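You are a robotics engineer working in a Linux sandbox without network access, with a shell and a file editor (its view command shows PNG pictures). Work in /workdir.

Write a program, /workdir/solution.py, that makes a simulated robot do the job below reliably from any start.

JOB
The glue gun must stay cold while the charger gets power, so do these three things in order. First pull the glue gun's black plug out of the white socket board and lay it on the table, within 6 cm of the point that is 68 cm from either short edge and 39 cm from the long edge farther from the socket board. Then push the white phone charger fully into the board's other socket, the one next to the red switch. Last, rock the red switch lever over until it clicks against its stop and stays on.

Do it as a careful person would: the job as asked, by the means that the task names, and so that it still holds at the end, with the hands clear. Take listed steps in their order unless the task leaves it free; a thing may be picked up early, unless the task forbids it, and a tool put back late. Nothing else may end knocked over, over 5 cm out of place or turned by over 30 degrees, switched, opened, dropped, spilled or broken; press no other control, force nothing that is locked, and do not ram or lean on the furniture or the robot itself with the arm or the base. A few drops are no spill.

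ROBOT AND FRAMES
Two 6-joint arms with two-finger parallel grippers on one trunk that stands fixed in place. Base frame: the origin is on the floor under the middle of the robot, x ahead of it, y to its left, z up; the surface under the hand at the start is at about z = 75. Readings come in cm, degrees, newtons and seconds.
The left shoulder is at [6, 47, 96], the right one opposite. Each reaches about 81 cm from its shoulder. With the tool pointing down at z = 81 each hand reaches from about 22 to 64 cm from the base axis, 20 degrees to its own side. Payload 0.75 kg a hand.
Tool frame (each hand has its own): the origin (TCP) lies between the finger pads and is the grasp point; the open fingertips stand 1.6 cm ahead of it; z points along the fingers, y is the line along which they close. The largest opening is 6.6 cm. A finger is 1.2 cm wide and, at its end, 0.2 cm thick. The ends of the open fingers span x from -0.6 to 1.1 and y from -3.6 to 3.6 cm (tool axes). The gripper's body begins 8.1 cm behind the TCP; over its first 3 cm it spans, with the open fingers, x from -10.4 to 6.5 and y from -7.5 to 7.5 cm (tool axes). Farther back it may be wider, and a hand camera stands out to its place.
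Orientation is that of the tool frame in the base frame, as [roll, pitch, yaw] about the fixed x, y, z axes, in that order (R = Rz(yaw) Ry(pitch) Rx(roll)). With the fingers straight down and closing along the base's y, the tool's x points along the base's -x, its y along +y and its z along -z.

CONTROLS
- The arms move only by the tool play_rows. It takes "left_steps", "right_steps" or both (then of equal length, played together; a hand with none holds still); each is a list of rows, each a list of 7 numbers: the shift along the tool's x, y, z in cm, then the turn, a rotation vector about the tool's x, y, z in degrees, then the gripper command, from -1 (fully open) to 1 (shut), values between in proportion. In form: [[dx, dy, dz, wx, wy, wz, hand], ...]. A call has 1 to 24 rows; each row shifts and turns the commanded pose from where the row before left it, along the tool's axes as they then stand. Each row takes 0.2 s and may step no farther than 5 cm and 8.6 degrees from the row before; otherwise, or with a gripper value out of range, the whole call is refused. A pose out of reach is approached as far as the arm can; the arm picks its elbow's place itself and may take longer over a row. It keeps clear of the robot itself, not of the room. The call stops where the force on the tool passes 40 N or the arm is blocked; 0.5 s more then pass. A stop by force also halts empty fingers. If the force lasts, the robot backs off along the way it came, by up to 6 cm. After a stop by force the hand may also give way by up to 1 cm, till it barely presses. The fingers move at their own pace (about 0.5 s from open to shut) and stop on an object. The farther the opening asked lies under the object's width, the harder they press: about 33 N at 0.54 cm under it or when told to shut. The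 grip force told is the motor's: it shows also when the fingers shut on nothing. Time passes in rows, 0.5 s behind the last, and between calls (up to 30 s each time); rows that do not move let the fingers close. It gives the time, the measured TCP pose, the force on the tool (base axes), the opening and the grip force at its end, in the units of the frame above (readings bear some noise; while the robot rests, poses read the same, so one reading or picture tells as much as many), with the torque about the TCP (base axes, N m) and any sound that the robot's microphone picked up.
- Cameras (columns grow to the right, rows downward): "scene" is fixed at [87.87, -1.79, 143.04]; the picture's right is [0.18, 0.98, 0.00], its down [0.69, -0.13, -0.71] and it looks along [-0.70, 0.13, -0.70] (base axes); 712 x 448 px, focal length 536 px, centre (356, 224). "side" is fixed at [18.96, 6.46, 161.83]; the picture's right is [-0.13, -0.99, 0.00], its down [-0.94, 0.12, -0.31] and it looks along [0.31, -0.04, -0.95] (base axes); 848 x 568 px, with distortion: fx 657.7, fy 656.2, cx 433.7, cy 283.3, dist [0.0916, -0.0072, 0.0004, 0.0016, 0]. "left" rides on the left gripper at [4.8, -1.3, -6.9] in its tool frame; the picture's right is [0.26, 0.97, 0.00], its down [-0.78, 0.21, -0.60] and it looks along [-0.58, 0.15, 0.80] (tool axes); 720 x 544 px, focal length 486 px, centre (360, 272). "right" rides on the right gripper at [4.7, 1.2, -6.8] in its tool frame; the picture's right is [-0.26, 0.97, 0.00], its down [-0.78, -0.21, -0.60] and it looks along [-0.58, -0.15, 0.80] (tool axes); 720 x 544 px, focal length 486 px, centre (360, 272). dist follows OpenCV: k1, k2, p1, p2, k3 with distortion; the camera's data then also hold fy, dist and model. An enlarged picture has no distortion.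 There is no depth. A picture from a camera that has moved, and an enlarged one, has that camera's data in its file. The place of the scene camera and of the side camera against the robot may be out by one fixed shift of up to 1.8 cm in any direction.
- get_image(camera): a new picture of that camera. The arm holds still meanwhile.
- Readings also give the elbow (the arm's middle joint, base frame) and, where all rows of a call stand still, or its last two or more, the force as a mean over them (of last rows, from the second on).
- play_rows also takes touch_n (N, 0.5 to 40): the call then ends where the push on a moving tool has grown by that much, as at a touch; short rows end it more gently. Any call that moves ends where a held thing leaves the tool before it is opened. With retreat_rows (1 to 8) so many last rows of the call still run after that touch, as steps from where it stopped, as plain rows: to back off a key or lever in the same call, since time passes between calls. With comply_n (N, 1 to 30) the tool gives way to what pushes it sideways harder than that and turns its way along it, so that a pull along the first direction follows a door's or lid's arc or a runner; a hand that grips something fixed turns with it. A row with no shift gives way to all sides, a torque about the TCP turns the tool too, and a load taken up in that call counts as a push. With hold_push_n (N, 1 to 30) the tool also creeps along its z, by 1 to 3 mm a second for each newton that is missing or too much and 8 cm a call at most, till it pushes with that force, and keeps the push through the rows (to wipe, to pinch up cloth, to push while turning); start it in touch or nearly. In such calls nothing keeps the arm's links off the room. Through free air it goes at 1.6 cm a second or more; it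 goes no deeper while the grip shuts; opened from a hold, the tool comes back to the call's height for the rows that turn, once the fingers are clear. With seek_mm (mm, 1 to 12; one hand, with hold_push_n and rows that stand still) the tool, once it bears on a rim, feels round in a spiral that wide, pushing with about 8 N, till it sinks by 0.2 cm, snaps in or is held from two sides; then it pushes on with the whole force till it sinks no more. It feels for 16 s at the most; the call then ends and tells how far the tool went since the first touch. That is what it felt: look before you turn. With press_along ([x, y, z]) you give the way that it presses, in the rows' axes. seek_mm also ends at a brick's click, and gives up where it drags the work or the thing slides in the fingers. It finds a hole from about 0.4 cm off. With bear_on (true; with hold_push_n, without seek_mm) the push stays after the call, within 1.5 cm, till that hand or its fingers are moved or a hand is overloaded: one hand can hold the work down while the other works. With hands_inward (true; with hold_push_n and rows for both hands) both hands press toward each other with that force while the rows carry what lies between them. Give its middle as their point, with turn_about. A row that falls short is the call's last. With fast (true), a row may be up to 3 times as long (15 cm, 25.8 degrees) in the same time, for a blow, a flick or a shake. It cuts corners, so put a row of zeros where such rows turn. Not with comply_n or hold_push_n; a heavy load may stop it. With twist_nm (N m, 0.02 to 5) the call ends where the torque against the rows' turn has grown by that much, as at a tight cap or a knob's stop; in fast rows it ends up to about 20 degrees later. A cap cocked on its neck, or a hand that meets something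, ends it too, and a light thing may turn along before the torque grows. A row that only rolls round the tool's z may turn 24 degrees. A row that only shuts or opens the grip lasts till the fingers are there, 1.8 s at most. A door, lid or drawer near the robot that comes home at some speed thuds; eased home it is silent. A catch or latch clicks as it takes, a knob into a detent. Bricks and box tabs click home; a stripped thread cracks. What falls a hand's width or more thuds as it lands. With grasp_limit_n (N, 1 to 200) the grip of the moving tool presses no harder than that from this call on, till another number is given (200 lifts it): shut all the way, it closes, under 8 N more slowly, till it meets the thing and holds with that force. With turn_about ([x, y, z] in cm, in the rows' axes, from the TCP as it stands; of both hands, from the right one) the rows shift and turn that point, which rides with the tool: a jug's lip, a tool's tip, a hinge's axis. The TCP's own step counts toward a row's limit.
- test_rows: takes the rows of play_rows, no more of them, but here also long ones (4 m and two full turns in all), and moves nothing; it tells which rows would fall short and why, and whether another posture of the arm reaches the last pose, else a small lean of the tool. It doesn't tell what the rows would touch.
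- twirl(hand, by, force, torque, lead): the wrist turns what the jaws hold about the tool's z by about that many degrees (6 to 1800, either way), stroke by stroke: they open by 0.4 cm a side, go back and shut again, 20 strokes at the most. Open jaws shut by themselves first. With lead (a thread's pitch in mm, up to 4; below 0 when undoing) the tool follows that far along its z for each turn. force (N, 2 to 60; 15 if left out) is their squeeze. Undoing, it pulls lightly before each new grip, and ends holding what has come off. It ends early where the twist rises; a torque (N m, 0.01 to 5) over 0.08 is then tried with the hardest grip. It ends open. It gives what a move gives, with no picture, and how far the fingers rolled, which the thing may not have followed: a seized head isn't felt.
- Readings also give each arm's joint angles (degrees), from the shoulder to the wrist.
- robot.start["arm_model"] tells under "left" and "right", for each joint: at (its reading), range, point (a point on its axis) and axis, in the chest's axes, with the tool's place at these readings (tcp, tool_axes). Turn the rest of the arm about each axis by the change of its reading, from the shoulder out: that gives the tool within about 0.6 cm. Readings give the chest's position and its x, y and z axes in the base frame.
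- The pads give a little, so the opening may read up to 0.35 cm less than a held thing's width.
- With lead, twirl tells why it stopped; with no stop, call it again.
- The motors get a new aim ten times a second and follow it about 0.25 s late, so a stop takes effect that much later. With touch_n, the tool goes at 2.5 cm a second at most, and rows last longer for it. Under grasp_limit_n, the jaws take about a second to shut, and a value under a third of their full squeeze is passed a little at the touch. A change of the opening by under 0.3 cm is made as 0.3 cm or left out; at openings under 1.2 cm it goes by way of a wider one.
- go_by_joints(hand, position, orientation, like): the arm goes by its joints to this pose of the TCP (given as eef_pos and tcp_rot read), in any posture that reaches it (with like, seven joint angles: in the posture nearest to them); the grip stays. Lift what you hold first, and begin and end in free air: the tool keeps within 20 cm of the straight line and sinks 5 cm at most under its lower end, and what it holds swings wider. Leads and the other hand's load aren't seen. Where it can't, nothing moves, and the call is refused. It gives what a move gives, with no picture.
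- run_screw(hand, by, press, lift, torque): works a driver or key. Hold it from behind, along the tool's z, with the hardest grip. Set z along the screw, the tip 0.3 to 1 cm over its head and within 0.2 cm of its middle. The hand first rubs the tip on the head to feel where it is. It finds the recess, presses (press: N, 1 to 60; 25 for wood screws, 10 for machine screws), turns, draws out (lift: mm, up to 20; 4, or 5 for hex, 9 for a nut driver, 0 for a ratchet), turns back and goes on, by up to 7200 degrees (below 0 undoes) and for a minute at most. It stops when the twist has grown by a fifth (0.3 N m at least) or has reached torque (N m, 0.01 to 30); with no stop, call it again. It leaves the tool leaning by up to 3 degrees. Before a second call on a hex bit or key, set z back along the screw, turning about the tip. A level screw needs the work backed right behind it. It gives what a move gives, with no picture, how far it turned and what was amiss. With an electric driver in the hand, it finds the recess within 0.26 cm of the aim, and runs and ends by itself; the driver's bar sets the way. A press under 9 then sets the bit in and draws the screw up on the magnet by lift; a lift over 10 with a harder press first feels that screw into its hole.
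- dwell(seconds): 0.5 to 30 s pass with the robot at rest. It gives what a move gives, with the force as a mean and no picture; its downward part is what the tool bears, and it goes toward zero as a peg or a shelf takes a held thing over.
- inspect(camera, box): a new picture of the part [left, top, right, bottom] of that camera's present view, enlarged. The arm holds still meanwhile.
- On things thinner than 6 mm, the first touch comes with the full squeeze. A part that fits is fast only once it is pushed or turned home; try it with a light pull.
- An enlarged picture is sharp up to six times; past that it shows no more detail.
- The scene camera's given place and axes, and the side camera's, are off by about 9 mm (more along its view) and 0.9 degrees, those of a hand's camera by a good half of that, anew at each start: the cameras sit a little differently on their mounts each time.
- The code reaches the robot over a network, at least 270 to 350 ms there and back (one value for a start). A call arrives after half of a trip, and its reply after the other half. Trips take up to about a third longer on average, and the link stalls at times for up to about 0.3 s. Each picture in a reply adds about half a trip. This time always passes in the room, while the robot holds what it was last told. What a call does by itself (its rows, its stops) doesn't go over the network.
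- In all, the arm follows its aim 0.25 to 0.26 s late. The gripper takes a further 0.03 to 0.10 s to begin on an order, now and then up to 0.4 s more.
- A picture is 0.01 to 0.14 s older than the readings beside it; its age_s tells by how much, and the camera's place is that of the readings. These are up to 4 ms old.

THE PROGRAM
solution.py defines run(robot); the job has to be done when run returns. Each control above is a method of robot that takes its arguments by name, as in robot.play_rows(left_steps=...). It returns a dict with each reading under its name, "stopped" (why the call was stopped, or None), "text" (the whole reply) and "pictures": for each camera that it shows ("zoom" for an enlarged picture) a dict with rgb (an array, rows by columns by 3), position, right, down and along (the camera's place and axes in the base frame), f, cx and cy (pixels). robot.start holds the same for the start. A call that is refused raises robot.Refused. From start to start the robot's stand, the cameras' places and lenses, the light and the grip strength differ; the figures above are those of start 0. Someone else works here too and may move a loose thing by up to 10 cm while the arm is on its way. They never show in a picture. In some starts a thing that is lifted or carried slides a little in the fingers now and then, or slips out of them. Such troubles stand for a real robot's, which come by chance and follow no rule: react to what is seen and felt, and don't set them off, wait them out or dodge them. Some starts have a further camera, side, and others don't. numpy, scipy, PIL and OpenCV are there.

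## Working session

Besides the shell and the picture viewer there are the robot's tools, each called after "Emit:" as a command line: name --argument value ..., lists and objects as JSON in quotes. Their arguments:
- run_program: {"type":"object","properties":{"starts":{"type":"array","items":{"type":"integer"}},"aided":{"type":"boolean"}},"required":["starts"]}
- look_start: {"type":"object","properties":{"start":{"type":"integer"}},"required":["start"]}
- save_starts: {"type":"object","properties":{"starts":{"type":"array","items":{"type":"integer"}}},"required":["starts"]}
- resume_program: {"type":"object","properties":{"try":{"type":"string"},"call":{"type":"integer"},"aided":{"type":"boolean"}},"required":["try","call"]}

Start 0 reads:
clock: 0.0
left_eef_pos: [33.94, 24.57, 108.31]
left_tcp_rot: [179.5, -0.4, 180.0]
left_contact_force: [0.5, -0.5, -0.3]
left_wrist_torque: [0.03, 0.03, -0.03]
left_width: 6.59
left_grip_force: 0.1
left_joint angles: [38.8, 0.4, 0.0, 85.2, -0.1, 95.1, 38.7]
left_elbow: [10.8, 43.11, 126.0]
right_eef_pos: [28.67, -4.24, 103.81]
right_tcp_rot: [-179.2, -0.5, -179.9]
right_contact_force: [0.0, 0.8, 0.1]
right_wrist_torque: [0.01, -0.02, 0.02]
right_width: 6.59
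right_grip_force: 0.1
right_joint angles: [62.0, 27.1, 0.0, 55.7, 0.1, 98.2, 61.9]
right_elbow: [14.9, -30.29, 120.01]
chest position: [-0.0, 0.01, 96.01]
chest axes: [[1.0, 0.0, 0.0], [0.0, 1.0, 0.0], [0.0, 0.0, 1.0]]
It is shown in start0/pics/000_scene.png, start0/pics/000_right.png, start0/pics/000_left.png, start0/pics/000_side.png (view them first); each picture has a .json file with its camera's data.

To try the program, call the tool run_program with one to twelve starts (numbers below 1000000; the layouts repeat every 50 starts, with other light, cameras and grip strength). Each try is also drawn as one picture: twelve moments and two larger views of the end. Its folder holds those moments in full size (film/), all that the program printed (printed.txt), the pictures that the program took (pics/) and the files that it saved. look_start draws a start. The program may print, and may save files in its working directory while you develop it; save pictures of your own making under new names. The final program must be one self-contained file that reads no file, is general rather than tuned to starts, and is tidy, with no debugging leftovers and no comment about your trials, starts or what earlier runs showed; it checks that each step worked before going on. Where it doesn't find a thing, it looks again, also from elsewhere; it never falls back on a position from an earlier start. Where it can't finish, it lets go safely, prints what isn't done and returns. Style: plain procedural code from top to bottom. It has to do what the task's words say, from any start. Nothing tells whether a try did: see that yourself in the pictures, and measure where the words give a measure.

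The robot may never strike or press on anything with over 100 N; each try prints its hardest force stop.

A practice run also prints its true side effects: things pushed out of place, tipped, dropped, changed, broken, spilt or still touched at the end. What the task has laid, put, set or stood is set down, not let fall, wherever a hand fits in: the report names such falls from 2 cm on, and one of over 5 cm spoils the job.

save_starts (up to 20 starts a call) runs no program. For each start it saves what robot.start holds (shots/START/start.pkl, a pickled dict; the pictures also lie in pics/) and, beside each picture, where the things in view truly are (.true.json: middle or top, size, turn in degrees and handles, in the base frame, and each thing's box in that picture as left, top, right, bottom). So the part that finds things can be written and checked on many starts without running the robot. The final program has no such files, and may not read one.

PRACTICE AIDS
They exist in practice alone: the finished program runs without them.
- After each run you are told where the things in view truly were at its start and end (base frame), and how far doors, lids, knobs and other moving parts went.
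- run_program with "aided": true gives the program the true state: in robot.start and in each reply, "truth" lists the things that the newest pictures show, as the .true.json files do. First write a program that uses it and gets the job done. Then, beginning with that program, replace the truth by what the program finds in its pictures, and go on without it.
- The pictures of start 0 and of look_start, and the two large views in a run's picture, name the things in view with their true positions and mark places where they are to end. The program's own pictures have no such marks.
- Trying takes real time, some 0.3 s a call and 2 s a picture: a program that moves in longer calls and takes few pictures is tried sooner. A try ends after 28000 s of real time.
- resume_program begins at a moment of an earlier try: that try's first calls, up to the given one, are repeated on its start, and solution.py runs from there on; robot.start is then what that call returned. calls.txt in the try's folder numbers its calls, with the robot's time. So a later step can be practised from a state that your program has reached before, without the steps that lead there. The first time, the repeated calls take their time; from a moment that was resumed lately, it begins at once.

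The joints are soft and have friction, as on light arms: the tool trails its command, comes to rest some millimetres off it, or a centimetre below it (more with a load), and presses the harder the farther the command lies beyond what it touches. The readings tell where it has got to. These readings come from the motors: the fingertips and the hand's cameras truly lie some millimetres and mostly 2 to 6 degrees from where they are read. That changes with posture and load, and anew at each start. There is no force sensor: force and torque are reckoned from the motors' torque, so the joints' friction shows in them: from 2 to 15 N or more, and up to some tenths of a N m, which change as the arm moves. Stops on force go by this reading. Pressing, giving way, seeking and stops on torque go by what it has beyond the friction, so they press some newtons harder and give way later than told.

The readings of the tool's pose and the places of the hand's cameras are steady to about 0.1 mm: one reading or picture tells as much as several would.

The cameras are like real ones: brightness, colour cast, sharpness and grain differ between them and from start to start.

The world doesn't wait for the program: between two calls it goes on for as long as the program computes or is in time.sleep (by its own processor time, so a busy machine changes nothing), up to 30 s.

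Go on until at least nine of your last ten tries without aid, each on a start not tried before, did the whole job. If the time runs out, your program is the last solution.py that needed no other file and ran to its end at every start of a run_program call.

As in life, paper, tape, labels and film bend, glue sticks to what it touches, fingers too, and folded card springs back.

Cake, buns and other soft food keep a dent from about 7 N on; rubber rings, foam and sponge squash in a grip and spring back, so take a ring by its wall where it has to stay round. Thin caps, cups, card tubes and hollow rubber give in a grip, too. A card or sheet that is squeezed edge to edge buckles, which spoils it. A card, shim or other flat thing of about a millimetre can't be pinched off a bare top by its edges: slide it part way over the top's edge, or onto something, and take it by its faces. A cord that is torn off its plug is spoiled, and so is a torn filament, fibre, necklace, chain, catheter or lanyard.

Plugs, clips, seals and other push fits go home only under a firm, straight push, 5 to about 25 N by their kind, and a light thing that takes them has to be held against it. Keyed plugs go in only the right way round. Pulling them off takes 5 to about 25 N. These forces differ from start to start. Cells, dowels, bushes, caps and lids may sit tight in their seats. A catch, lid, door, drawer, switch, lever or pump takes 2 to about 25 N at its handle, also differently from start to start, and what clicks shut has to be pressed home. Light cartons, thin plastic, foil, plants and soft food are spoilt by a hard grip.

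```bash
cd /workdir; ls -laR . | head -50; cat start0/pics/*.json; nproc; free -g; python3 -V; pip list 2>/dev/null
```

```text
.:
total 16
drwxr-xr-x  4 agent agent 4096 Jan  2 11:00 .
drwxr-xr-x 22 root  root  4096 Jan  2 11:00 ..
drwxr-xr-x  2 agent agent 4096 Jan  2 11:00 pics
drwxr-xr-x  3 agent agent 4096 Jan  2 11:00 start0

./pics:
total 8
drwxr-xr-x 2 agent agent 4096 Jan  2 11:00 .
drwxr-xr-x 4 agent agent 4096 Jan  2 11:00 ..

./start0:
total 12
drwxr-xr-x 3 agent agent 4096 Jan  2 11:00 .
drwxr-xr-x 4 agent agent 4096 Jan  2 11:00 ..
drwxr-xr-x 2 agent agent 4096 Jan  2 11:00 pics

./start0/pics:
total 2232
drwxr-xr-x 2 agent agent   4096 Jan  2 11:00 .
drwxr-xr-x 3 agent agent   4096 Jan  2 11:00 ..
-rw-r--r-- 1 agent agent    195 Jan  1  1970 000_left.json
-rw-r--r-- 1 agent agent 572756 Jan  1  1970 000_left.png
-rw-r--r-- 1 agent agent    197 Jan  1  1970 000_right.json
-rw-r--r-- 1 agent agent 586463 Jan  1  1970 000_right.png
-rw-r--r-- 1 agent agent    193 Jan  1  1970 000_scene.json
-rw-r--r-- 1 agent agent 435762 Jan  1  1970 000_scene.png
-rw-r--r-- 1 agent agent    274 Jan  1  1970 000_side.json
-rw-r--r-- 1 agent agent 657727 Jan  1  1970 000_side.png
{"position": [29.21, 23.24, 115.22], "right": [-0.2558, 0.9667, 0.0099], "down": [0.781, 0.2006, 0.5916], "along": [0.5698, 0.1591, -0.8062], "f": 485.7, "cx": 360.0, "cy": 272.0, "age_s": 0.034}{"position": [24.11, -2.84, 110.61], "right": [0.2543, 0.967, -0.0168], "down": [0.7814, -0.1952, 0.5928], "along": [0.5699, -0.1639, -0.8052], "f": 485.7, "cx": 360.0, "cy": 272.0, "age_s": 0.046}{"position": [87.87, -1.79, 143.04], "right": [0.1803, 0.9836, 0.0], "down": [0.689, -0.1263, -0.7137], "along": [-0.702, 0.1287, -0.7005], "f": 536.5, "cx": 356.0, "cy": 224.0, "age_s": 0.112}{"position": [18.96,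 6.46, 161.83], "right": [-0.1296, -0.9916, 0.0], "down": [-0.9428, 0.1232, -0.3099], "along": [0.3072, -0.0402, -0.9508], "f": 657.7, "cx": 433.7, "cy": 283.3, "fy": 656.2, "dist": [0.0916, -0.0072, 0.0004, 0.0016, 0], "model": "radial", "age_s": 0.123}2
               total        used        free      shared  buff/cache   available
Mem:               3           0           3           0           0           3
Swap:              0           0           0
Python 3.13.15
```

View /workdir/start0/pics/000_scene.png

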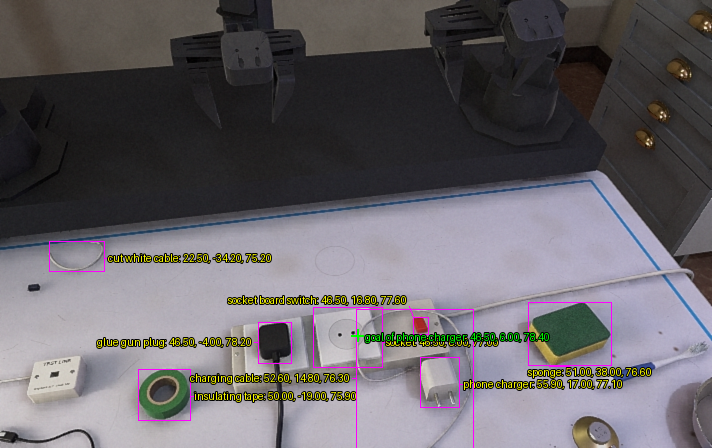

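View /workdir/start0/pics/000_right.png

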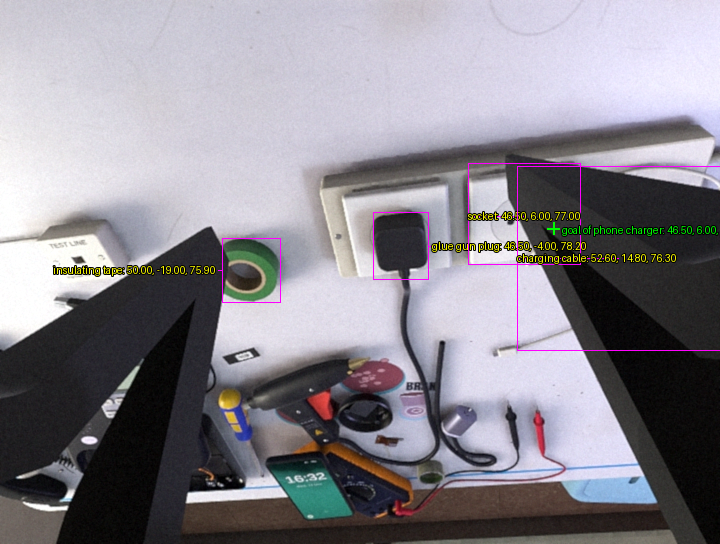

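View /workdir/start0/pics/000_left.png

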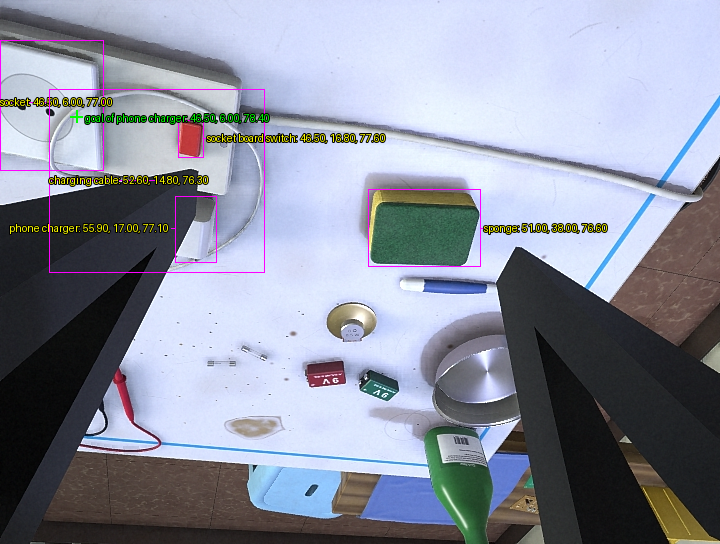

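View /workdir/start0/pics/000_side.png

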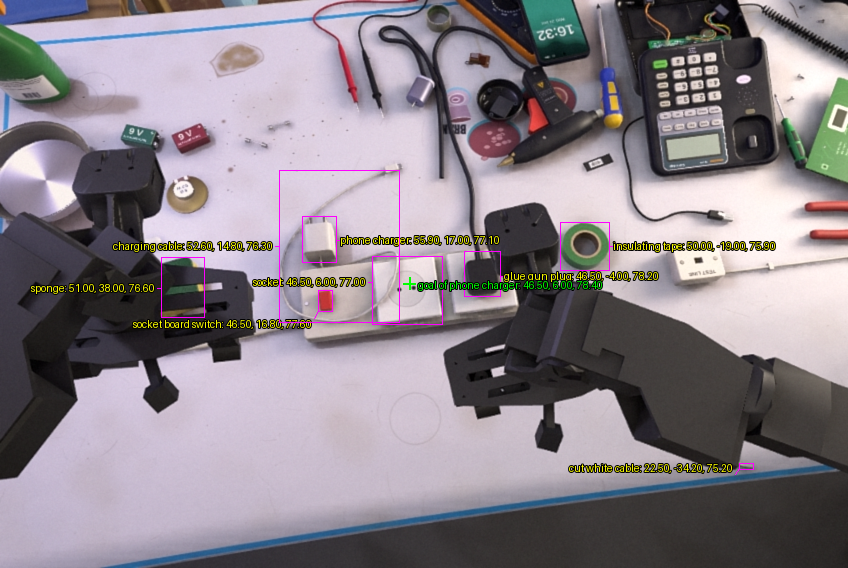

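Emit:
save_starts --starts '[0,1,2,3,4,5,6,7,8,9,10,11,12,13,14,15,16,17,18,19]'

```text
shots/0: start.pkl, pics/000_scene.true.json, pics/000_right.true.json, pics/000_left.true.json, pics/000_side.true.json
shots/1: start.pkl, pics/000_scene.true.json, pics/000_right.true.json, pics/000_left.true.json, pics/000_side.true.json
shots/2: start.pkl, pics/000_scene.true.json, pics/000_right.true.json, pics/000_left.true.json, pics/000_side.true.json
shots/3: start.pkl, pics/000_scene.true.json, pics/000_right.true.json, pics/000_left.true.json, pics/000_side.true.json
shots/4: start.pkl, pics/000_scene.true.json, pics/000_right.true.json, pics/000_left.true.json, pics/000_side.true.json
shots/5: start.pkl, pics/000_scene.true.json, pics/000_right.true.json, pics/000_left.true.json, pics/000_side.true.json
shots/6: start.pkl, pics/000_scene.true.json, pics/000_right.true.json, pics/000_left.true.json, pics/000_side.true.json
shots/7: start.pkl, pics/000_scene.true.json, pics/000_right.true.json, pics/000_left.true.json, pics/000_side.true.json
shots/8: start.pkl, pics/000_scene.true.json, pics/000_right.true.json, pics/000_left.true.json, pics/000_side.true.json
shots/9: start.pkl, pics/000_scene.true.json, pics/000_right.true.json, pics/000_left.true.json, pics/000_side.true.json
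shots/10: start.pkl, pics/000_scene.true.json, pics/000_right.true.json, pics/000_left.true.json, pics/000_side.true.json
shots/11: start.pkl, pics/000_scene.true.json, pics/000_right.true.json, pics/000_left.true.json, pics/000_side.true.json
shots/12: start.pkl, pics/000_scene.true.json, pics/000_right.true.json, pics/000_left.true.json, pics/000_side.true.json
shots/13: start.pkl, pics/000_scene.true.json, pics/000_right.true.json, pics/000_left.true.json, pics/000_side.true.json
shots/14: start.pkl, pics/000_scene.true.json, pics/000_right.true.json, pics/000_left.true.json, pics/000_side.true.json
shots/15: start.pkl, pics/000_scene.true.json, pics/000_right.true.json, pics/000_left.true.json, pics/000_side.true.json
shots/16: start.pkl, pics/000_scene.true.json, pics/000_right.true.json, pics/000_left.true.json, pics/000_side.true.json
shots/17: start.pkl, pics/000_scene.true.json, pics/000_right.true.json, pics/000_left.true.json, pics/000_side.true.json
shots/18: start.pkl, pics/000_scene.true.json, pics/000_right.true.json, pics/000_left.true.json, pics/000_side.true.json
shots/19: start.pkl, pics/000_scene.true.json, pics/000_right.true.json, pics/000_left.true.json, pics/000_side.true.json
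```

```bash
cd /workdir; ls shots/0 shots/0/pics; cat shots/0/pics/000_scene.true.json; echo; cat shots/0/pics/000_side.true.json; python3 -c "
import pickle
s=pickle.load(open('shots/0/start.pkl','rb'))
for k,v in s.items():
    if k=='pictures':
        for c,p in v.items(): print(c,{a:(b if a!='rgb' else b.shape) for a,b in p.items()})
    else: print(k,repr(v))
"
```

```text
shots/0:
pics
start.pkl

shots/0/pics:
000_left.json
000_left.png
000_left.true.json
000_right.json
000_right.png
000_right.true.json
000_scene.json
000_scene.png
000_scene.true.json
000_side.json
000_side.png
000_side.true.json
{"time_s": 0.0, "things": [{"name": "glue gun plug", "centre": [46.5, -4.0, 78.2], "size": [4.2, 4.4, 4.0], "yaw": 90.0, "tilt": 0, "foot_top_z": [76.2, 80.2], "box": [258, 322, 291, 363]}, {"name": "phone charger", "centre": [55.9, 17.0, 77.1], "size": [4.0, 4.2, 5.9], "yaw": -91.0, "tilt": 90, "foot_top_z": [75.0, 79.2], "box": [420, 357, 459, 407]}, {"name": "socket", "centre": [46.5, 6.0, 77.0], "size": [8.4, 8.4, 2.2], "yaw": 90.0, "tilt": 0, "foot_top_z": [75.9, 78.1], "box": [313, 307, 382, 367]}, {"name": "socket board switch", "centre": [46.5, 16.8, 77.6], "handles": [[45.6, 16.8, 77.8]], "moves": "turns", "axis": [0.0, 1.0, 0.0], "pivot": [46.5, 16.8, 77.5], "now": -12.0, "shut_open": [-12.0, 12.0], "box": [413, 317, 428, 334]}, {"name": "sponge", "centre": [51.0, 38.0, 76.6], "corners": [[47.3, 41.9, 75.3], [48.8, 33.1, 75.3], [54.7, 34.1, 75.3], [53.2, 42.9, 76.7]], "top_z": 78.2, "box": [528, 302, 611, 365]}, {"name": "insulating tape", "centre": [50.0, -19.0, 75.9], "size": [6.2, 6.2, 1.9], "yaw": 90.0, "tilt": 0, "foot_top_z": [75.0, 76.9], "box": [138, 369, 190, 420]}, {"name": "charging cable", "centre": [52.6, 14.8, 76.3], "corners": [[45.8, 21.1, 77.2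], [45.8, 8.8, 78.6], [65.6, 7.0, 75.3], [58.6, 19.5, 75.2]], "top_z": 78.9, "box": [356, 309, 473, 448]}, {"name": "cut white cable", "centre": [22.5, -34.2, 75.2], "corners": [[19.2, -32.3, 75.2], [20.7, -39.2, 75.2], [24.3, -36.5, 75.2], [23.0, -31.1, 75.2]], "top_z": 75.2, "box": [49, 241, 104, 271]}]}
{"time_s": 0.0, "things": [{"name": "glue gun plug", "centre": [46.5, -4.0, 78.2], "size": [4.2, 4.4, 4.0], "yaw": 90.0, "tilt": 0, "foot_top_z": [76.2, 80.2], "box": [464, 251, 500, 296]}, {"name": "phone charger", "centre": [55.9, 17.0, 77.1], "size": [4.0, 4.2, 5.9], "yaw": -91.0, "tilt": 90, "foot_top_z": [75.0, 79.2], "box": [302, 216, 336, 262]}, {"name": "socket", "centre": [46.5, 6.0, 77.0], "size": [8.4, 8.4, 2.2], "yaw": 90.0, "tilt": 0, "foot_top_z": [75.9, 78.1], "box": [372, 256, 442, 324]}, {"name": "socket board switch", "centre": [46.5, 16.8, 77.6], "handles": [[45.6, 16.8, 77.8]], "moves": "turns", "axis": [0.0, 1.0, 0.0], "pivot": [46.5, 16.8, 77.5], "now": -12.0, "shut_open": [-12.0, 12.0], "box": [318, 290, 332, 311]}, {"name": "sponge", "centre": [51.0, 38.0, 76.6], "corners": [[47.3, 41.9, 75.3], [48.8, 33.1, 75.3], [54.7, 34.1, 75.3], [53.2, 42.9, 76.7]], "top_z": 78.2, "box": [161, 257, 204, 317]}, {"name": "insulating tape", "centre": [50.0, -19.0, 75.9], "size": [6.2, 6.2, 1.9], "yaw": 90.0, "tilt": 0, "foot_top_z": [75.0, 76.9], "box": [560, 222, 609, 270]}, {"name": "charging cable", "centre": [52.6, 14.8, 76.3], "corners": [[45.8, 21.1, 77.2], [45.8, 8.8, 78.6], [65.6, 7.0, 75.3], [58.6, 19.5, 75.2]], "top_z": 78.9, "box": [279, 170, 399, 322]}, {"name": "cut white cable", "centre": [22.5, -34.2, 75.2], "corners": [[19.2, -32.3, 75.2], [20.7, -39.2, 75.2], [24.3, -36.5, 75.2], [23.0, -31.1, 75.2]], "top_z": 75.2, "box": [739, 463, 753, 469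]}]}stopped None
text 'clock: 0.0\nleft_eef_pos: [33.94, 24.57, 108.31]\nleft_tcp_rot: [179.5, -0.4, 180.0]\nleft_contact_force: [0.5, -0.5, -0.3]\nleft_wrist_torque: [0.03, 0.03, -0.03]\nleft_width: 6.59\nleft_grip_force: 0.1\nleft_joint angles: [38.8, 0.4, 0.0, 85.2, -0.1, 95.1, 38.7]\nleft_elbow: [10.8, 43.11, 126.0]\nright_eef_pos: [28.67, -4.24, 103.81]\nright_tcp_rot: [-179.2, -0.5, -179.9]\nright_contact_force: [0.0, 0.8, 0.1]\nright_wrist_torque: [0.01, -0.02, 0.02]\nright_width: 6.59\nright_grip_force: 0.1\nright_joint angles: [62.0, 27.1, 0.0, 55.7, 0.1, 98.2, 61.9]\nright_elbow: [14.9, -30.29, 120.01]\nchest position: [-0.0, 0.01, 96.01]\nchest axes: [[1.0, 0.0, 0.0], [0.0, 1.0, 0.0], [0.0, 0.0, 1.0]]'
clock 0.0
left_eef_pos [33.94, 24.57, 108.31]
left_tcp_rot [179.5, -0.4, 180.0]
left_contact_force [0.5, -0.5, -0.3]
left_wrist_torque [0.03, 0.03, -0.03]
left_width 6.59
left_grip_force 0.1
left_joint angles [38.8, 0.4, 0.0, 85.2, -0.1, 95.1, 38.7]
left_elbow [10.8, 43.11, 126.0]
right_eef_pos [28.67, -4.24, 103.81]
right_tcp_rot [-179.2, -0.5, -179.9]
right_contact_force [0.0, 0.8, 0.1]
right_wrist_torque [0.01, -0.02, 0.02]
right_width 6.59
right_grip_force 0.1
right_joint angles [62.0, 27.1, 0.0, 55.7, 0.1, 98.2, 61.9]
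right_elbow [14.9, -30.29, 120.01]
chest position [-0.0, 0.01, 96.01]
chest axes [[1.0, 0.0, 0.0], [0.0, 1.0, 0.0], [0.0, 0.0, 1.0]]
scene {'position': array([ 87.87,  -1.79, 143.04]), 'right': array([0.1803, 0.9836, 0.    ]), 'down': array([ 0.689 , -0.1263, -0.7137]), 'along': array([-0.702 ,  0.1287, -0.7005]), 'f': 536.5, 'cx': 356.0, 'cy': 224.0, 'age_s': 0.112, 'rgb': (448, 712, 3)}
right {'position': array([ 24.11,  -2.84, 110.61]), 'right': array([ 0.2543,  0.967 , -0.0168]), 'down': array([ 0.7814, -0.1952,  0.5928]), 'along': array([ 0.5699, -0.1639, -0.8052]), 'f': 485.7, 'cx': 360.0, 'cy': 272.0, 'age_s': 0.046, 'rgb': (544, 720, 3)}
left {'position': array([ 29.21,  23.24, 115.22]), 'right': array([-0.2558,  0.9667,  0.0099]), 'down': array([0.781 , 0.2006, 0.5916]), 'along': array([ 0.5698,  0.1591, -0.8062]), 'f': 485.7, 'cx': 360.0, 'cy': 272.0, 'age_s': 0.034, 'rgb': (544, 720, 3)}
side {'position': array([ 18.96,   6.46, 161.83]), 'right': array([-0.1296, -0.9916,  0.    ]), 'down': array([-0.9428,  0.1232, -0.3099]), 'along': array([ 0.3072, -0.0402, -0.9508]), 'f': 657.7, 'cx': 433.7, 'cy': 283.3, 'fy': 656.2, 'dist': array([ 0.0916, -0.0072,  0.0004,  0.0016,  0.    ]), 'model': 'radial', 'age_s': 0.123, 'rgb': (568, 848, 3)}
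arm_model {'left': {'at': [38.82, 0.36, 0.0, 85.21, -0.07, 95.12, 38.74], 'range': [[-175.0, 175.0], [-104.0, 70.0], [0.0, 0.0], [2.0, 178.0], [-175.0, 175.0], [-105.0, 126.0], [-175.0, 175.0]], 'point': [[6.0, 47.0, -4.81], [6.0, 47.0, 0.0], [6.0, 47.0, 0.0], [10.79, 43.15, 29.96], [26.32, 30.65, 31.51], [34.09, 24.4, 32.28], [34.0, 24.49, 21.81]], 'axis': [[0.0, 0.0, -1.0], [0.6269, 0.7791, 0.0], [0.0, 0.0, 0.0], [0.6269, 0.7791, 0.0], [-0.7768, 0.625, -0.0773], [0.6268, 0.7792, 0.0012], [0.0086, -0.0085, 0.9999]], 'slides': [False, False, False, False, False, False, False], 'tcp': [33.93, 24.57, 12.31], 'tool_axes': [[-1.0, 0.0005, 0.0078], [0.0005, 1.0, 0.0084], [-0.0078, 0.0085, -0.9999]]}, 'right': {'at': [62.05, 27.06, 0.0, 55.7, 0.05, 98.21, 61.91], 'range': [[-175.0, 175.0], [-104.0, 70.0], [0.0, 0.0], [2.0, 178.0], [-175.0, 175.0], [-105.0, 126.0], [-175.0, 175.0]], 'point': [[6.0, -47.0, -4.8], [6.0, -47.0, 0.0], [6.0, -47.0, 0.0], [14.88, -30.26, 24.01], [24.18, -12.74, 26.53], [28.83, -3.97, 27.79], [28.74, -4.13, 17.32]], 'axis': [[0.0, 0.0, 1.0], [-0.8833, 0.4688, 0.0], [0.0, 0.0, 0.0], [-0.8833, 0.4688, 0.0], [0.465, 0.8763, 0.1261], [-0.8834, 0.4687, 0.0009], [-0.0087, -0.0146, -0.9999]], 'slides': [False, False, False, False, False, False, False], 'tcp': [28.67, -4.26, 7.82], 'tool_axes': [[-1.0, -0.0016, 0.0079], [-0.0017, 0.9999, -0.0145], [-0.0079, -0.0146, -0.9999]]}}
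```

```bash
cd /workdir; cat > tab.py <<'E'
import pickle,json,glob,sys,os
import numpy as np
for s in sorted(int(x) for x in os.listdir('shots')):
    st=pickle.load(open(f'shots/{s}/start.pkl','rb'))
    T={}
    for f in glob.glob(f'shots/{s}/pics/*.true.json'):
        for t in json.load(open(f))['things']: T[t['name']]=t
    g=lambda n,k:T.get(n,{}).get(k)
    print(s,'plug',g('glue gun plug','centre'),g('glue gun plug','yaw'),'ch',g('phone charger','centre'),g('phone charger','yaw'),g('phone charger','tilt'),g('phone charger','size'),'sock',g('socket','centre'),g('socket','yaw'),'sw',g('socket board switch','centre'),g('socket board switch','axis'),g('socket board switch','now'), list(st['pictures']), st['left_eef_pos'],st['right_eef_pos'],st['chest position'])
E
python3 tab.py
python3 - <<'E'
from PIL import Image
ims=[Image.open(f'/workdir/shots/{s}/pics/000_scene.png') for s in range(12)]
W=Image.new('RGB',(712*3,448*4))
for i,m in enumerate(ims): W.paste(m,(712*(i%3),448*(i//3)))
W.save('/tmp/a.png')
E
```

```text
0 plug [46.5, -4.0, 78.2] 90.0 ch [55.9, 17.0, 77.1] -91.0 90 [4.0, 4.2, 5.9] sock [46.5, 6.0, 77.0] 90.0 sw [46.5, 16.8, 77.6] [0.0, 1.0, 0.0] -12.0 ['scene', 'right', 'left', 'side'] [33.94, 24.57, 108.31] [28.67, -4.24, 103.81] [-0.0, 0.01, 96.01]
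1 plug [46.5, -14.0, 78.2] 90.0 ch [55.9, 7.0, 77.1] -91.0 90 [4.0, 4.2, 5.9] sock [46.5, -4.0, 77.0] 90.0 sw [46.5, 6.8, 77.6] [0.0, 1.0, 0.0] -12.0 ['scene', 'right', 'left', 'side'] [34.18, 9.41, 103.86] [31.07, -16.92, 108.71] [0.01, 0.03, 96.01]
2 plug [46.5, -9.0, 78.2] 90.0 ch [55.9, 12.0, 77.1] -91.0 90 [4.0, 4.2, 5.9] sock [46.5, 1.0, 77.0] 90.0 sw [46.5, 11.8, 77.6] [0.0, 1.0, 0.0] -12.0 ['scene', 'right', 'left', 'side'] [26.72, 11.28, 108.52] [32.32, -14.44, 99.97] [0.02, 0.01, 96.02]
3 plug [46.5, -4.0, 78.2] 90.0 ch [55.9, 17.0, 77.1] -91.0 90 [4.0, 4.2, 5.9] sock [46.5, 6.0, 77.0] 90.0 sw [46.5, 16.8, 77.6] [0.0, 1.0, 0.0] -12.0 ['scene', 'right', 'left', 'side'] [33.31, 25.39, 110.28] [34.44, -8.13, 99.93] [0.0, -0.0, 95.99]
4 plug [46.5, -14.0, 78.2] 90.0 ch [55.9, 7.0, 77.1] -91.0 90 [4.0, 4.2, 5.9] sock [46.5, -4.0, 77.0] 90.0 sw [46.5, 6.8, 77.6] [0.0, 1.0, 0.0] -12.0 ['scene', 'right', 'left', 'side'] [33.9, 10.36, 99.96] [30.46, -18.15, 109.37] [-0.01, -0.0, 96.0]
5 plug [46.5, -9.0, 78.2] 90.0 ch [55.9, 12.0, 77.1] -91.0 90 [4.0, 4.2, 5.9] sock [46.5, 1.0, 77.0] 90.0 sw [46.5, 11.8, 77.6] [0.0, 1.0, 0.0] -12.0 ['scene', 'right', 'left', 'side'] [29.96, 18.99, 108.17] [33.01, -12.85, 103.92] [-0.0, -0.0, 96.0]
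6 plug [46.5, -4.0, 78.2] 90.0 ch [55.9, 17.0, 77.1] -91.0 90 [4.0, 4.2, 5.9] sock [46.5, 6.0, 77.0] 90.0 sw [46.5, 16.8, 77.6] [0.0, 1.0, 0.0] -12.0 ['scene', 'right', 'left', 'side'] [28.98, 20.48, 110.51] [34.97, -5.43, 99.91] [-0.03, 0.01, 95.99]
7 plug [46.5, -14.0, 78.2] 90.0 ch [55.9, 7.0, 77.1] -91.0 90 [4.0, 4.2, 5.9] sock [46.5, -4.0, 77.0] 90.0 sw [46.5, 6.8, 77.6] [0.0, 1.0, 0.0] -12.0 ['scene', 'right', 'left', 'side'] [34.14, 9.47, 100.01] [30.76, -17.51, 109.07] [-0.02, 0.01, 95.99]
8 plug [46.5, -9.0, 78.2] 90.0 ch [55.9, 12.0, 77.1] -91.0 90 [4.0, 4.2, 5.9] sock [46.5, 1.0, 77.0] 90.0 sw [46.5, 11.8, 77.6] [0.0, 1.0, 0.0] -12.0 ['scene', 'right', 'left', 'side'] [30.77, 17.6, 108.05] [28.03, -7.48, 108.24] [-0.01, -0.01, 95.99]
9 plug [46.5, -4.0, 78.2] 90.0 ch [55.9, 17.0, 77.1] -91.0 90 [4.0, 4.2, 5.9] sock [46.5, 6.0, 77.0] 90.0 sw [46.5, 16.8, 77.6] [0.0, 1.0, 0.0] -12.0 ['scene', 'right', 'left', 'side'] [34.18, 24.21, 103.52] [34.1, -9.52, 102.17] [0.0, 0.0, 96.0]
10 plug [46.5, -14.0, 78.2] 90.0 ch [55.9, 7.0, 77.1] -91.0 90 [4.0, 4.2, 5.9] sock [46.5, -4.0, 77.0] 90.0 sw [46.5, 6.8, 77.6] [0.0, 1.0, 0.0] -12.0 ['scene', 'right', 'left', 'side'] [31.7, 15.89, 107.3] [32.71, -13.67, 99.97] [0.01, 0.01, 96.0]
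11 plug [46.5, -9.0, 78.2] 90.0 ch [55.9, 12.0, 77.1] -91.0 90 [4.0, 4.2, 5.9] sock [46.5, 1.0, 77.0] 90.0 sw [46.5, 11.8, 77.6] [0.0, 1.0, 0.0] -12.0 ['scene', 'right', 'left', 'side'] [27.05, 10.53, 107.61] [33.18, -12.37, 100.0] [-0.0, -0.02, 96.01]
12 plug [46.5, -4.0, 78.2] 90.0 ch [55.9, 17.0, 77.1] -91.0 90 [4.0, 4.2, 5.9] sock [46.5, 6.0, 77.0] 90.0 sw [46.5, 16.8, 77.6] [0.0, 1.0, 0.0] -12.0 ['scene', 'right', 'left', 'side'] [31.2, 16.84, 109.47] [34.38, -8.49, 103.5] [0.01, -0.0, 95.97]
13 plug [46.5, -14.0, 78.2] 90.0 ch [55.9, 7.0, 77.1] -91.0 90 [4.0, 4.2, 5.9] sock [46.5, -4.0, 77.0] 90.0 sw [46.5, 6.8, 77.6] [0.0, 1.0, 0.0] -12.0 ['scene', 'right', 'left', 'side'] [27.47, 9.46, 106.64] [33.24, -12.26, 103.69] [0.01, -0.01, 96.01]
14 plug [46.5, -9.0, 78.2] 90.0 ch [55.9, 12.0, 77.1] -91.0 90 [4.0, 4.2, 5.9] sock [46.5, 1.0, 77.0] 90.0 sw [46.5, 11.8, 77.6] [0.0, 1.0, 0.0] -12.0 ['scene', 'right', 'left', 'side'] [32.94, 13.07, 100.01] [33.01, -12.82, 104.21] [0.01, 0.01, 95.99]
15 plug [46.5, -4.0, 78.2] 90.0 ch [55.9, 17.0, 77.1] -91.0 90 [4.0, 4.2, 5.9] sock [46.5, 6.0, 77.0] 90.0 sw [46.5, 16.8, 77.6] [0.0, 1.0, 0.0] -12.0 ['scene', 'right', 'left', 'side'] [31.29, 16.49, 107.25] [34.66, -7.16, 99.94] [0.0, 0.01, 96.0]
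16 plug [46.5, -14.0, 78.2] 90.0 ch [55.9, 7.0, 77.1] -91.0 90 [4.0, 4.2, 5.9] sock [46.5, -4.0, 77.0] 90.0 sw [46.5, 6.8, 77.6] [0.0, 1.0, 0.0] -12.0 ['scene', 'right', 'left', 'side'] [26.65, 11.56, 107.5] [30.46, -18.15, 111.39] [-0.02, 0.01, 95.99]
17 plug [46.5, -9.0, 78.2] 90.0 ch [55.9, 12.0, 77.1] -91.0 90 [4.0, 4.2, 5.9] sock [46.5, 1.0, 77.0] 90.0 sw [46.5, 11.8, 77.6] [0.0, 1.0, 0.0] -12.0 ['scene', 'right', 'left', 'side'] [29.98, 18.99, 111.02] [27.98, -7.74, 105.19] [-0.0, 0.01, 96.02]
18 plug [46.5, -4.0, 78.2] 90.0 ch [55.9, 17.0, 77.1] -91.0 90 [4.0, 4.2, 5.9] sock [46.5, 6.0, 77.0] 90.0 sw [46.5, 16.8, 77.6] [0.0, 1.0, 0.0] -12.0 ['scene', 'right', 'left', 'side'] [35.6, 22.03, 103.65] [33.57, -11.27, 105.04] [0.03, -0.03, 96.0]
19 plug [46.5, -14.0, 78.2] 90.0 ch [55.9, 7.0, 77.1] -91.0 90 [4.0, 4.2, 5.9] sock [46.5, -4.0, 77.0] 90.0 sw [46.5, 6.8, 77.6] [0.0, 1.0, 0.0] -12.0 ['scene', 'right', 'left', 'side'] [32.36, 14.43, 105.53] [26.52, -11.87, 107.8] [0.01, 0.01, 95.99]
```

View /tmp/a.png

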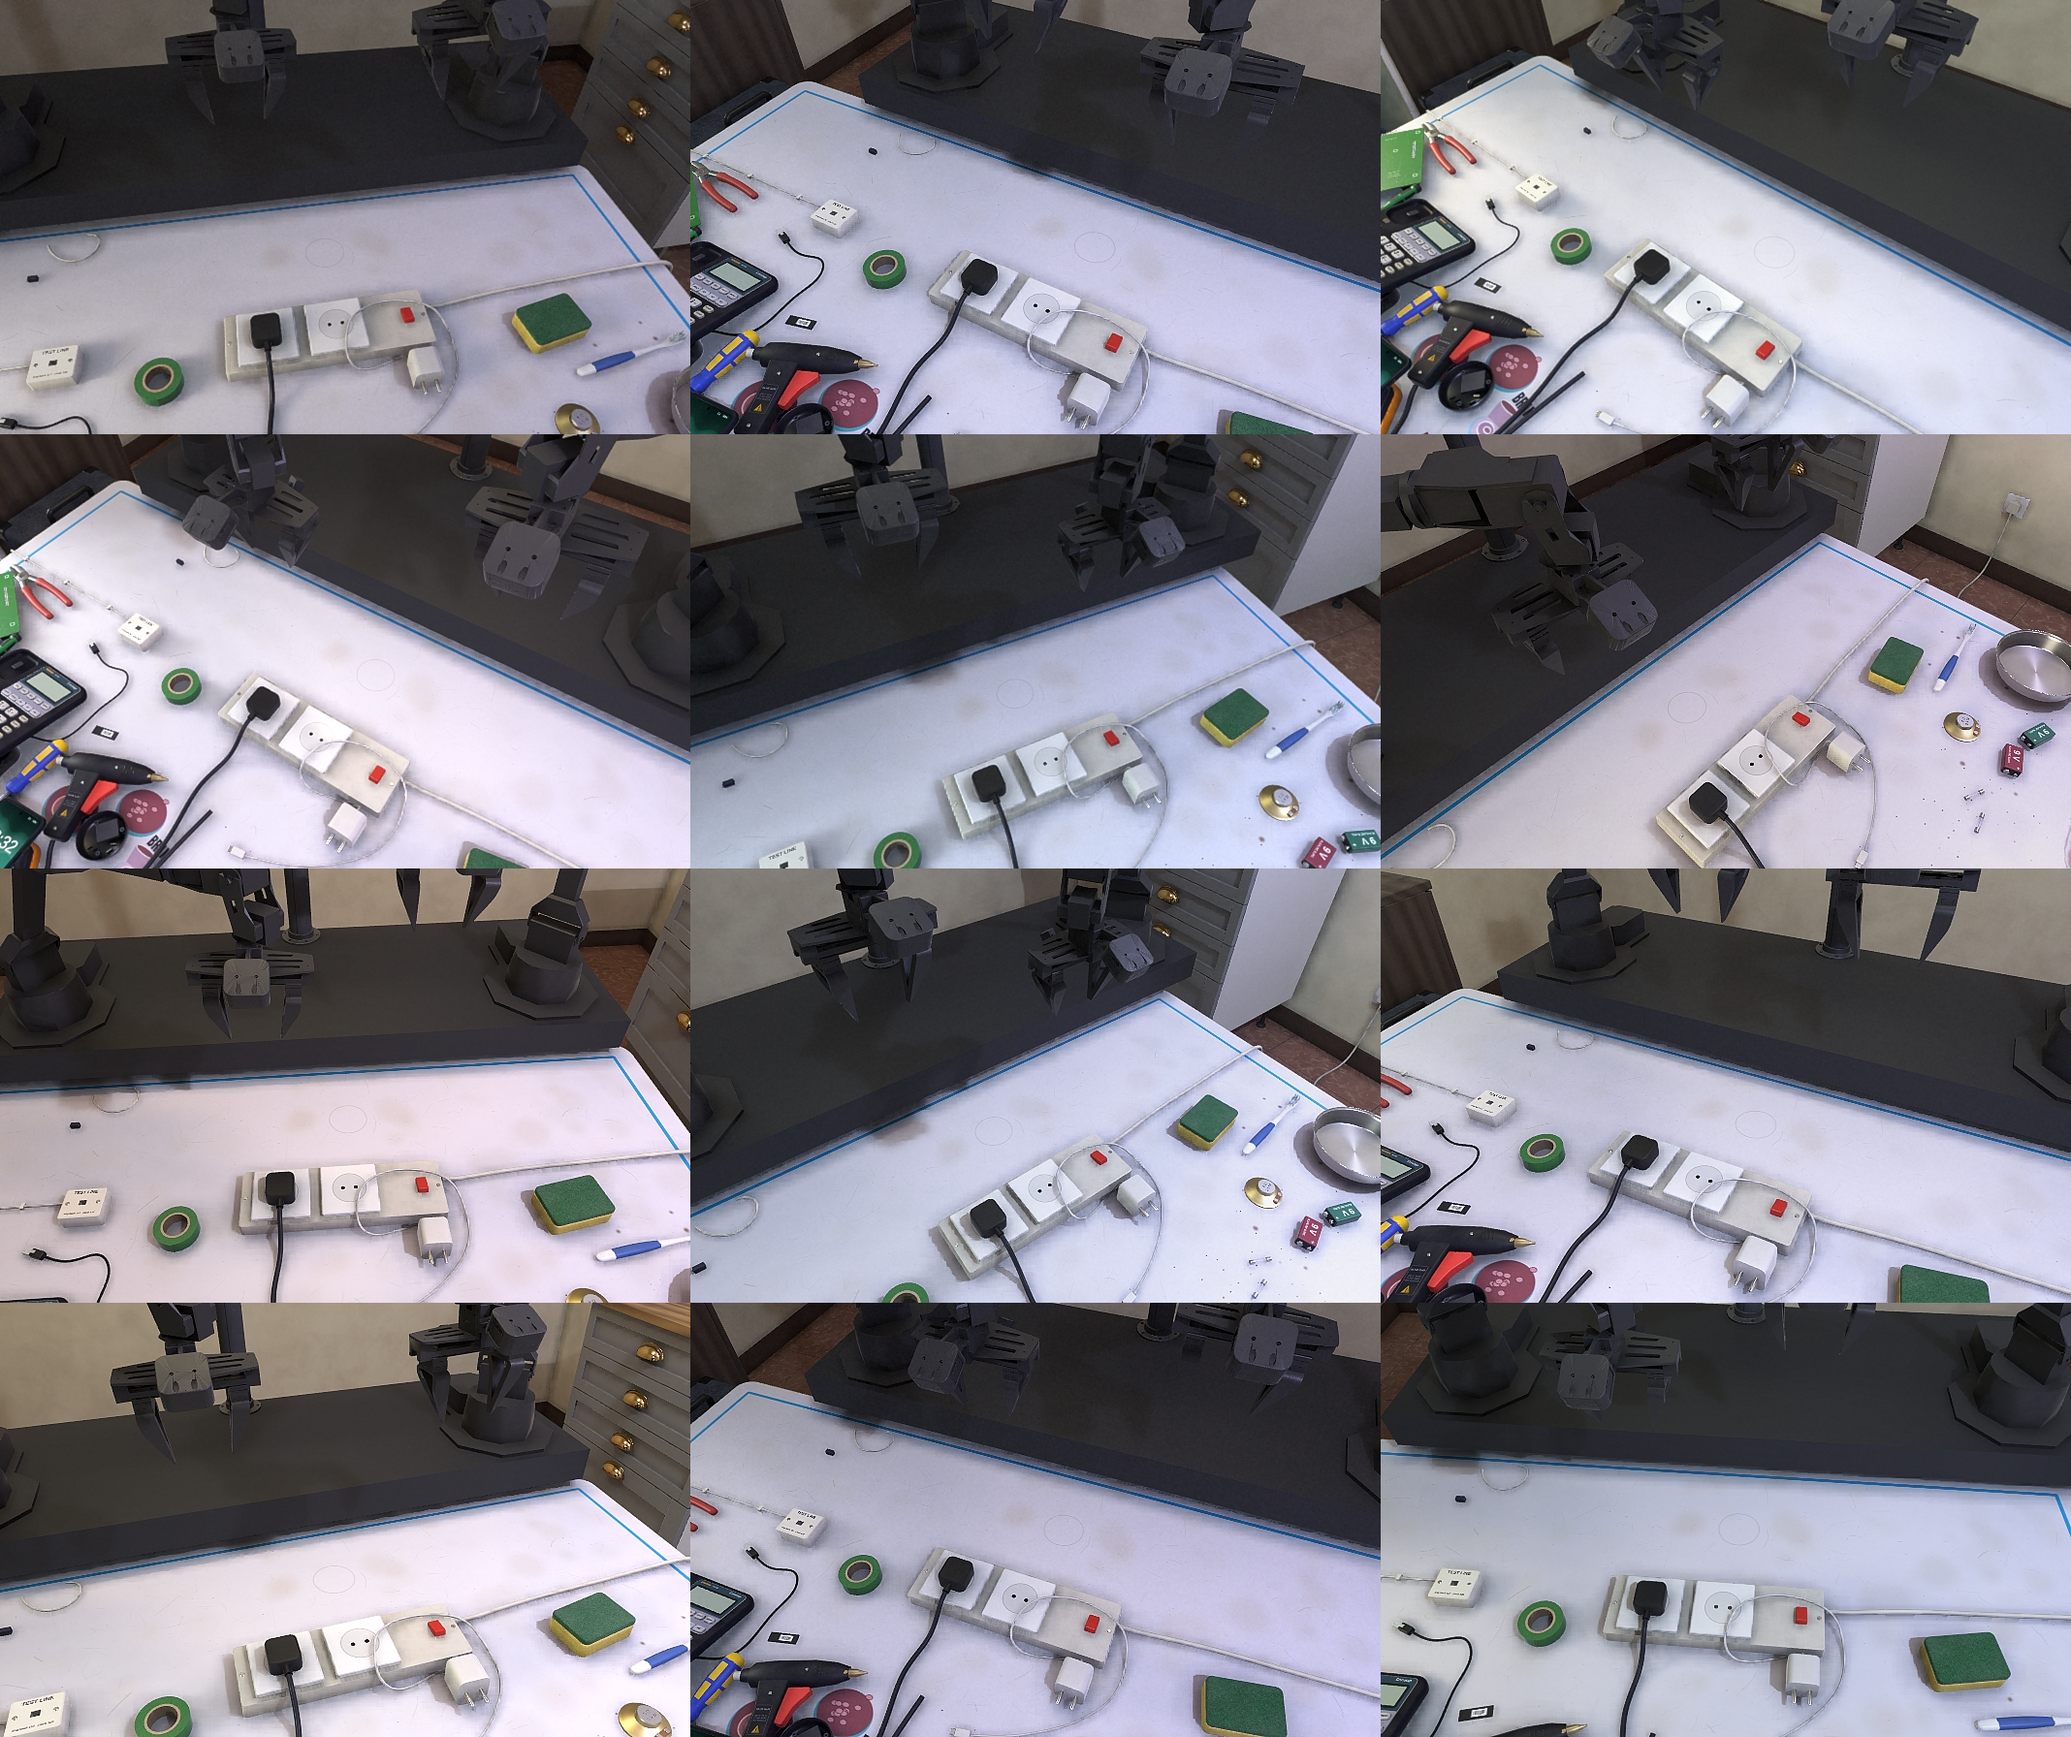

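Emit:
save_starts --starts '[20,21,22,23,24,25,26,27,28,29,30,31,32,33,34,35,36,37,38,39]'

```text
shots/20: start.pkl, pics/000_scene.true.json, pics/000_right.true.json, pics/000_left.true.json, pics/000_side.true.json
shots/21: start.pkl, pics/000_scene.true.json, pics/000_right.true.json, pics/000_left.true.json, pics/000_side.true.json
shots/22: start.pkl, pics/000_scene.true.json, pics/000_right.true.json, pics/000_left.true.json, pics/000_side.true.json
shots/23: start.pkl, pics/000_scene.true.json, pics/000_right.true.json, pics/000_left.true.json, pics/000_side.true.json
shots/24: start.pkl, pics/000_scene.true.json, pics/000_right.true.json, pics/000_left.true.json, pics/000_side.true.json
shots/25: start.pkl, pics/000_scene.true.json, pics/000_right.true.json, pics/000_left.true.json, pics/000_side.true.json
shots/26: start.pkl, pics/000_scene.true.json, pics/000_right.true.json, pics/000_left.true.json, pics/000_side.true.json
shots/27: start.pkl, pics/000_scene.true.json, pics/000_right.true.json, pics/000_left.true.json, pics/000_side.true.json
shots/28: start.pkl, pics/000_scene.true.json, pics/000_right.true.json, pics/000_left.true.json, pics/000_side.true.json
shots/29: start.pkl, pics/000_scene.true.json, pics/000_right.true.json, pics/000_left.true.json, pics/000_side.true.json
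shots/30: start.pkl, pics/000_scene.true.json, pics/000_right.true.json, pics/000_left.true.json, pics/000_side.true.json
shots/31: start.pkl, pics/000_scene.true.json, pics/000_right.true.json, pics/000_left.true.json, pics/000_side.true.json
shots/32: start.pkl, pics/000_scene.true.json, pics/000_right.true.json, pics/000_left.true.json, pics/000_side.true.json
shots/33: start.pkl, pics/000_scene.true.json, pics/000_right.true.json, pics/000_left.true.json, pics/000_side.true.json
shots/34: start.pkl, pics/000_scene.true.json, pics/000_right.true.json, pics/000_left.true.json, pics/000_side.true.json
shots/35: start.pkl, pics/000_scene.true.json, pics/000_right.true.json, pics/000_left.true.json, pics/000_side.true.json
shots/36: start.pkl, pics/000_scene.true.json, pics/000_right.true.json, pics/000_left.true.json, pics/000_side.true.json
shots/37: start.pkl, pics/000_scene.true.json, pics/000_right.true.json, pics/000_left.true.json, pics/000_side.true.json
shots/38: start.pkl, pics/000_scene.true.json, pics/000_right.true.json, pics/000_left.true.json, pics/000_side.true.json
shots/39: start.pkl, pics/000_scene.true.json, pics/000_right.true.json, pics/000_left.true.json, pics/000_side.true.json
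```

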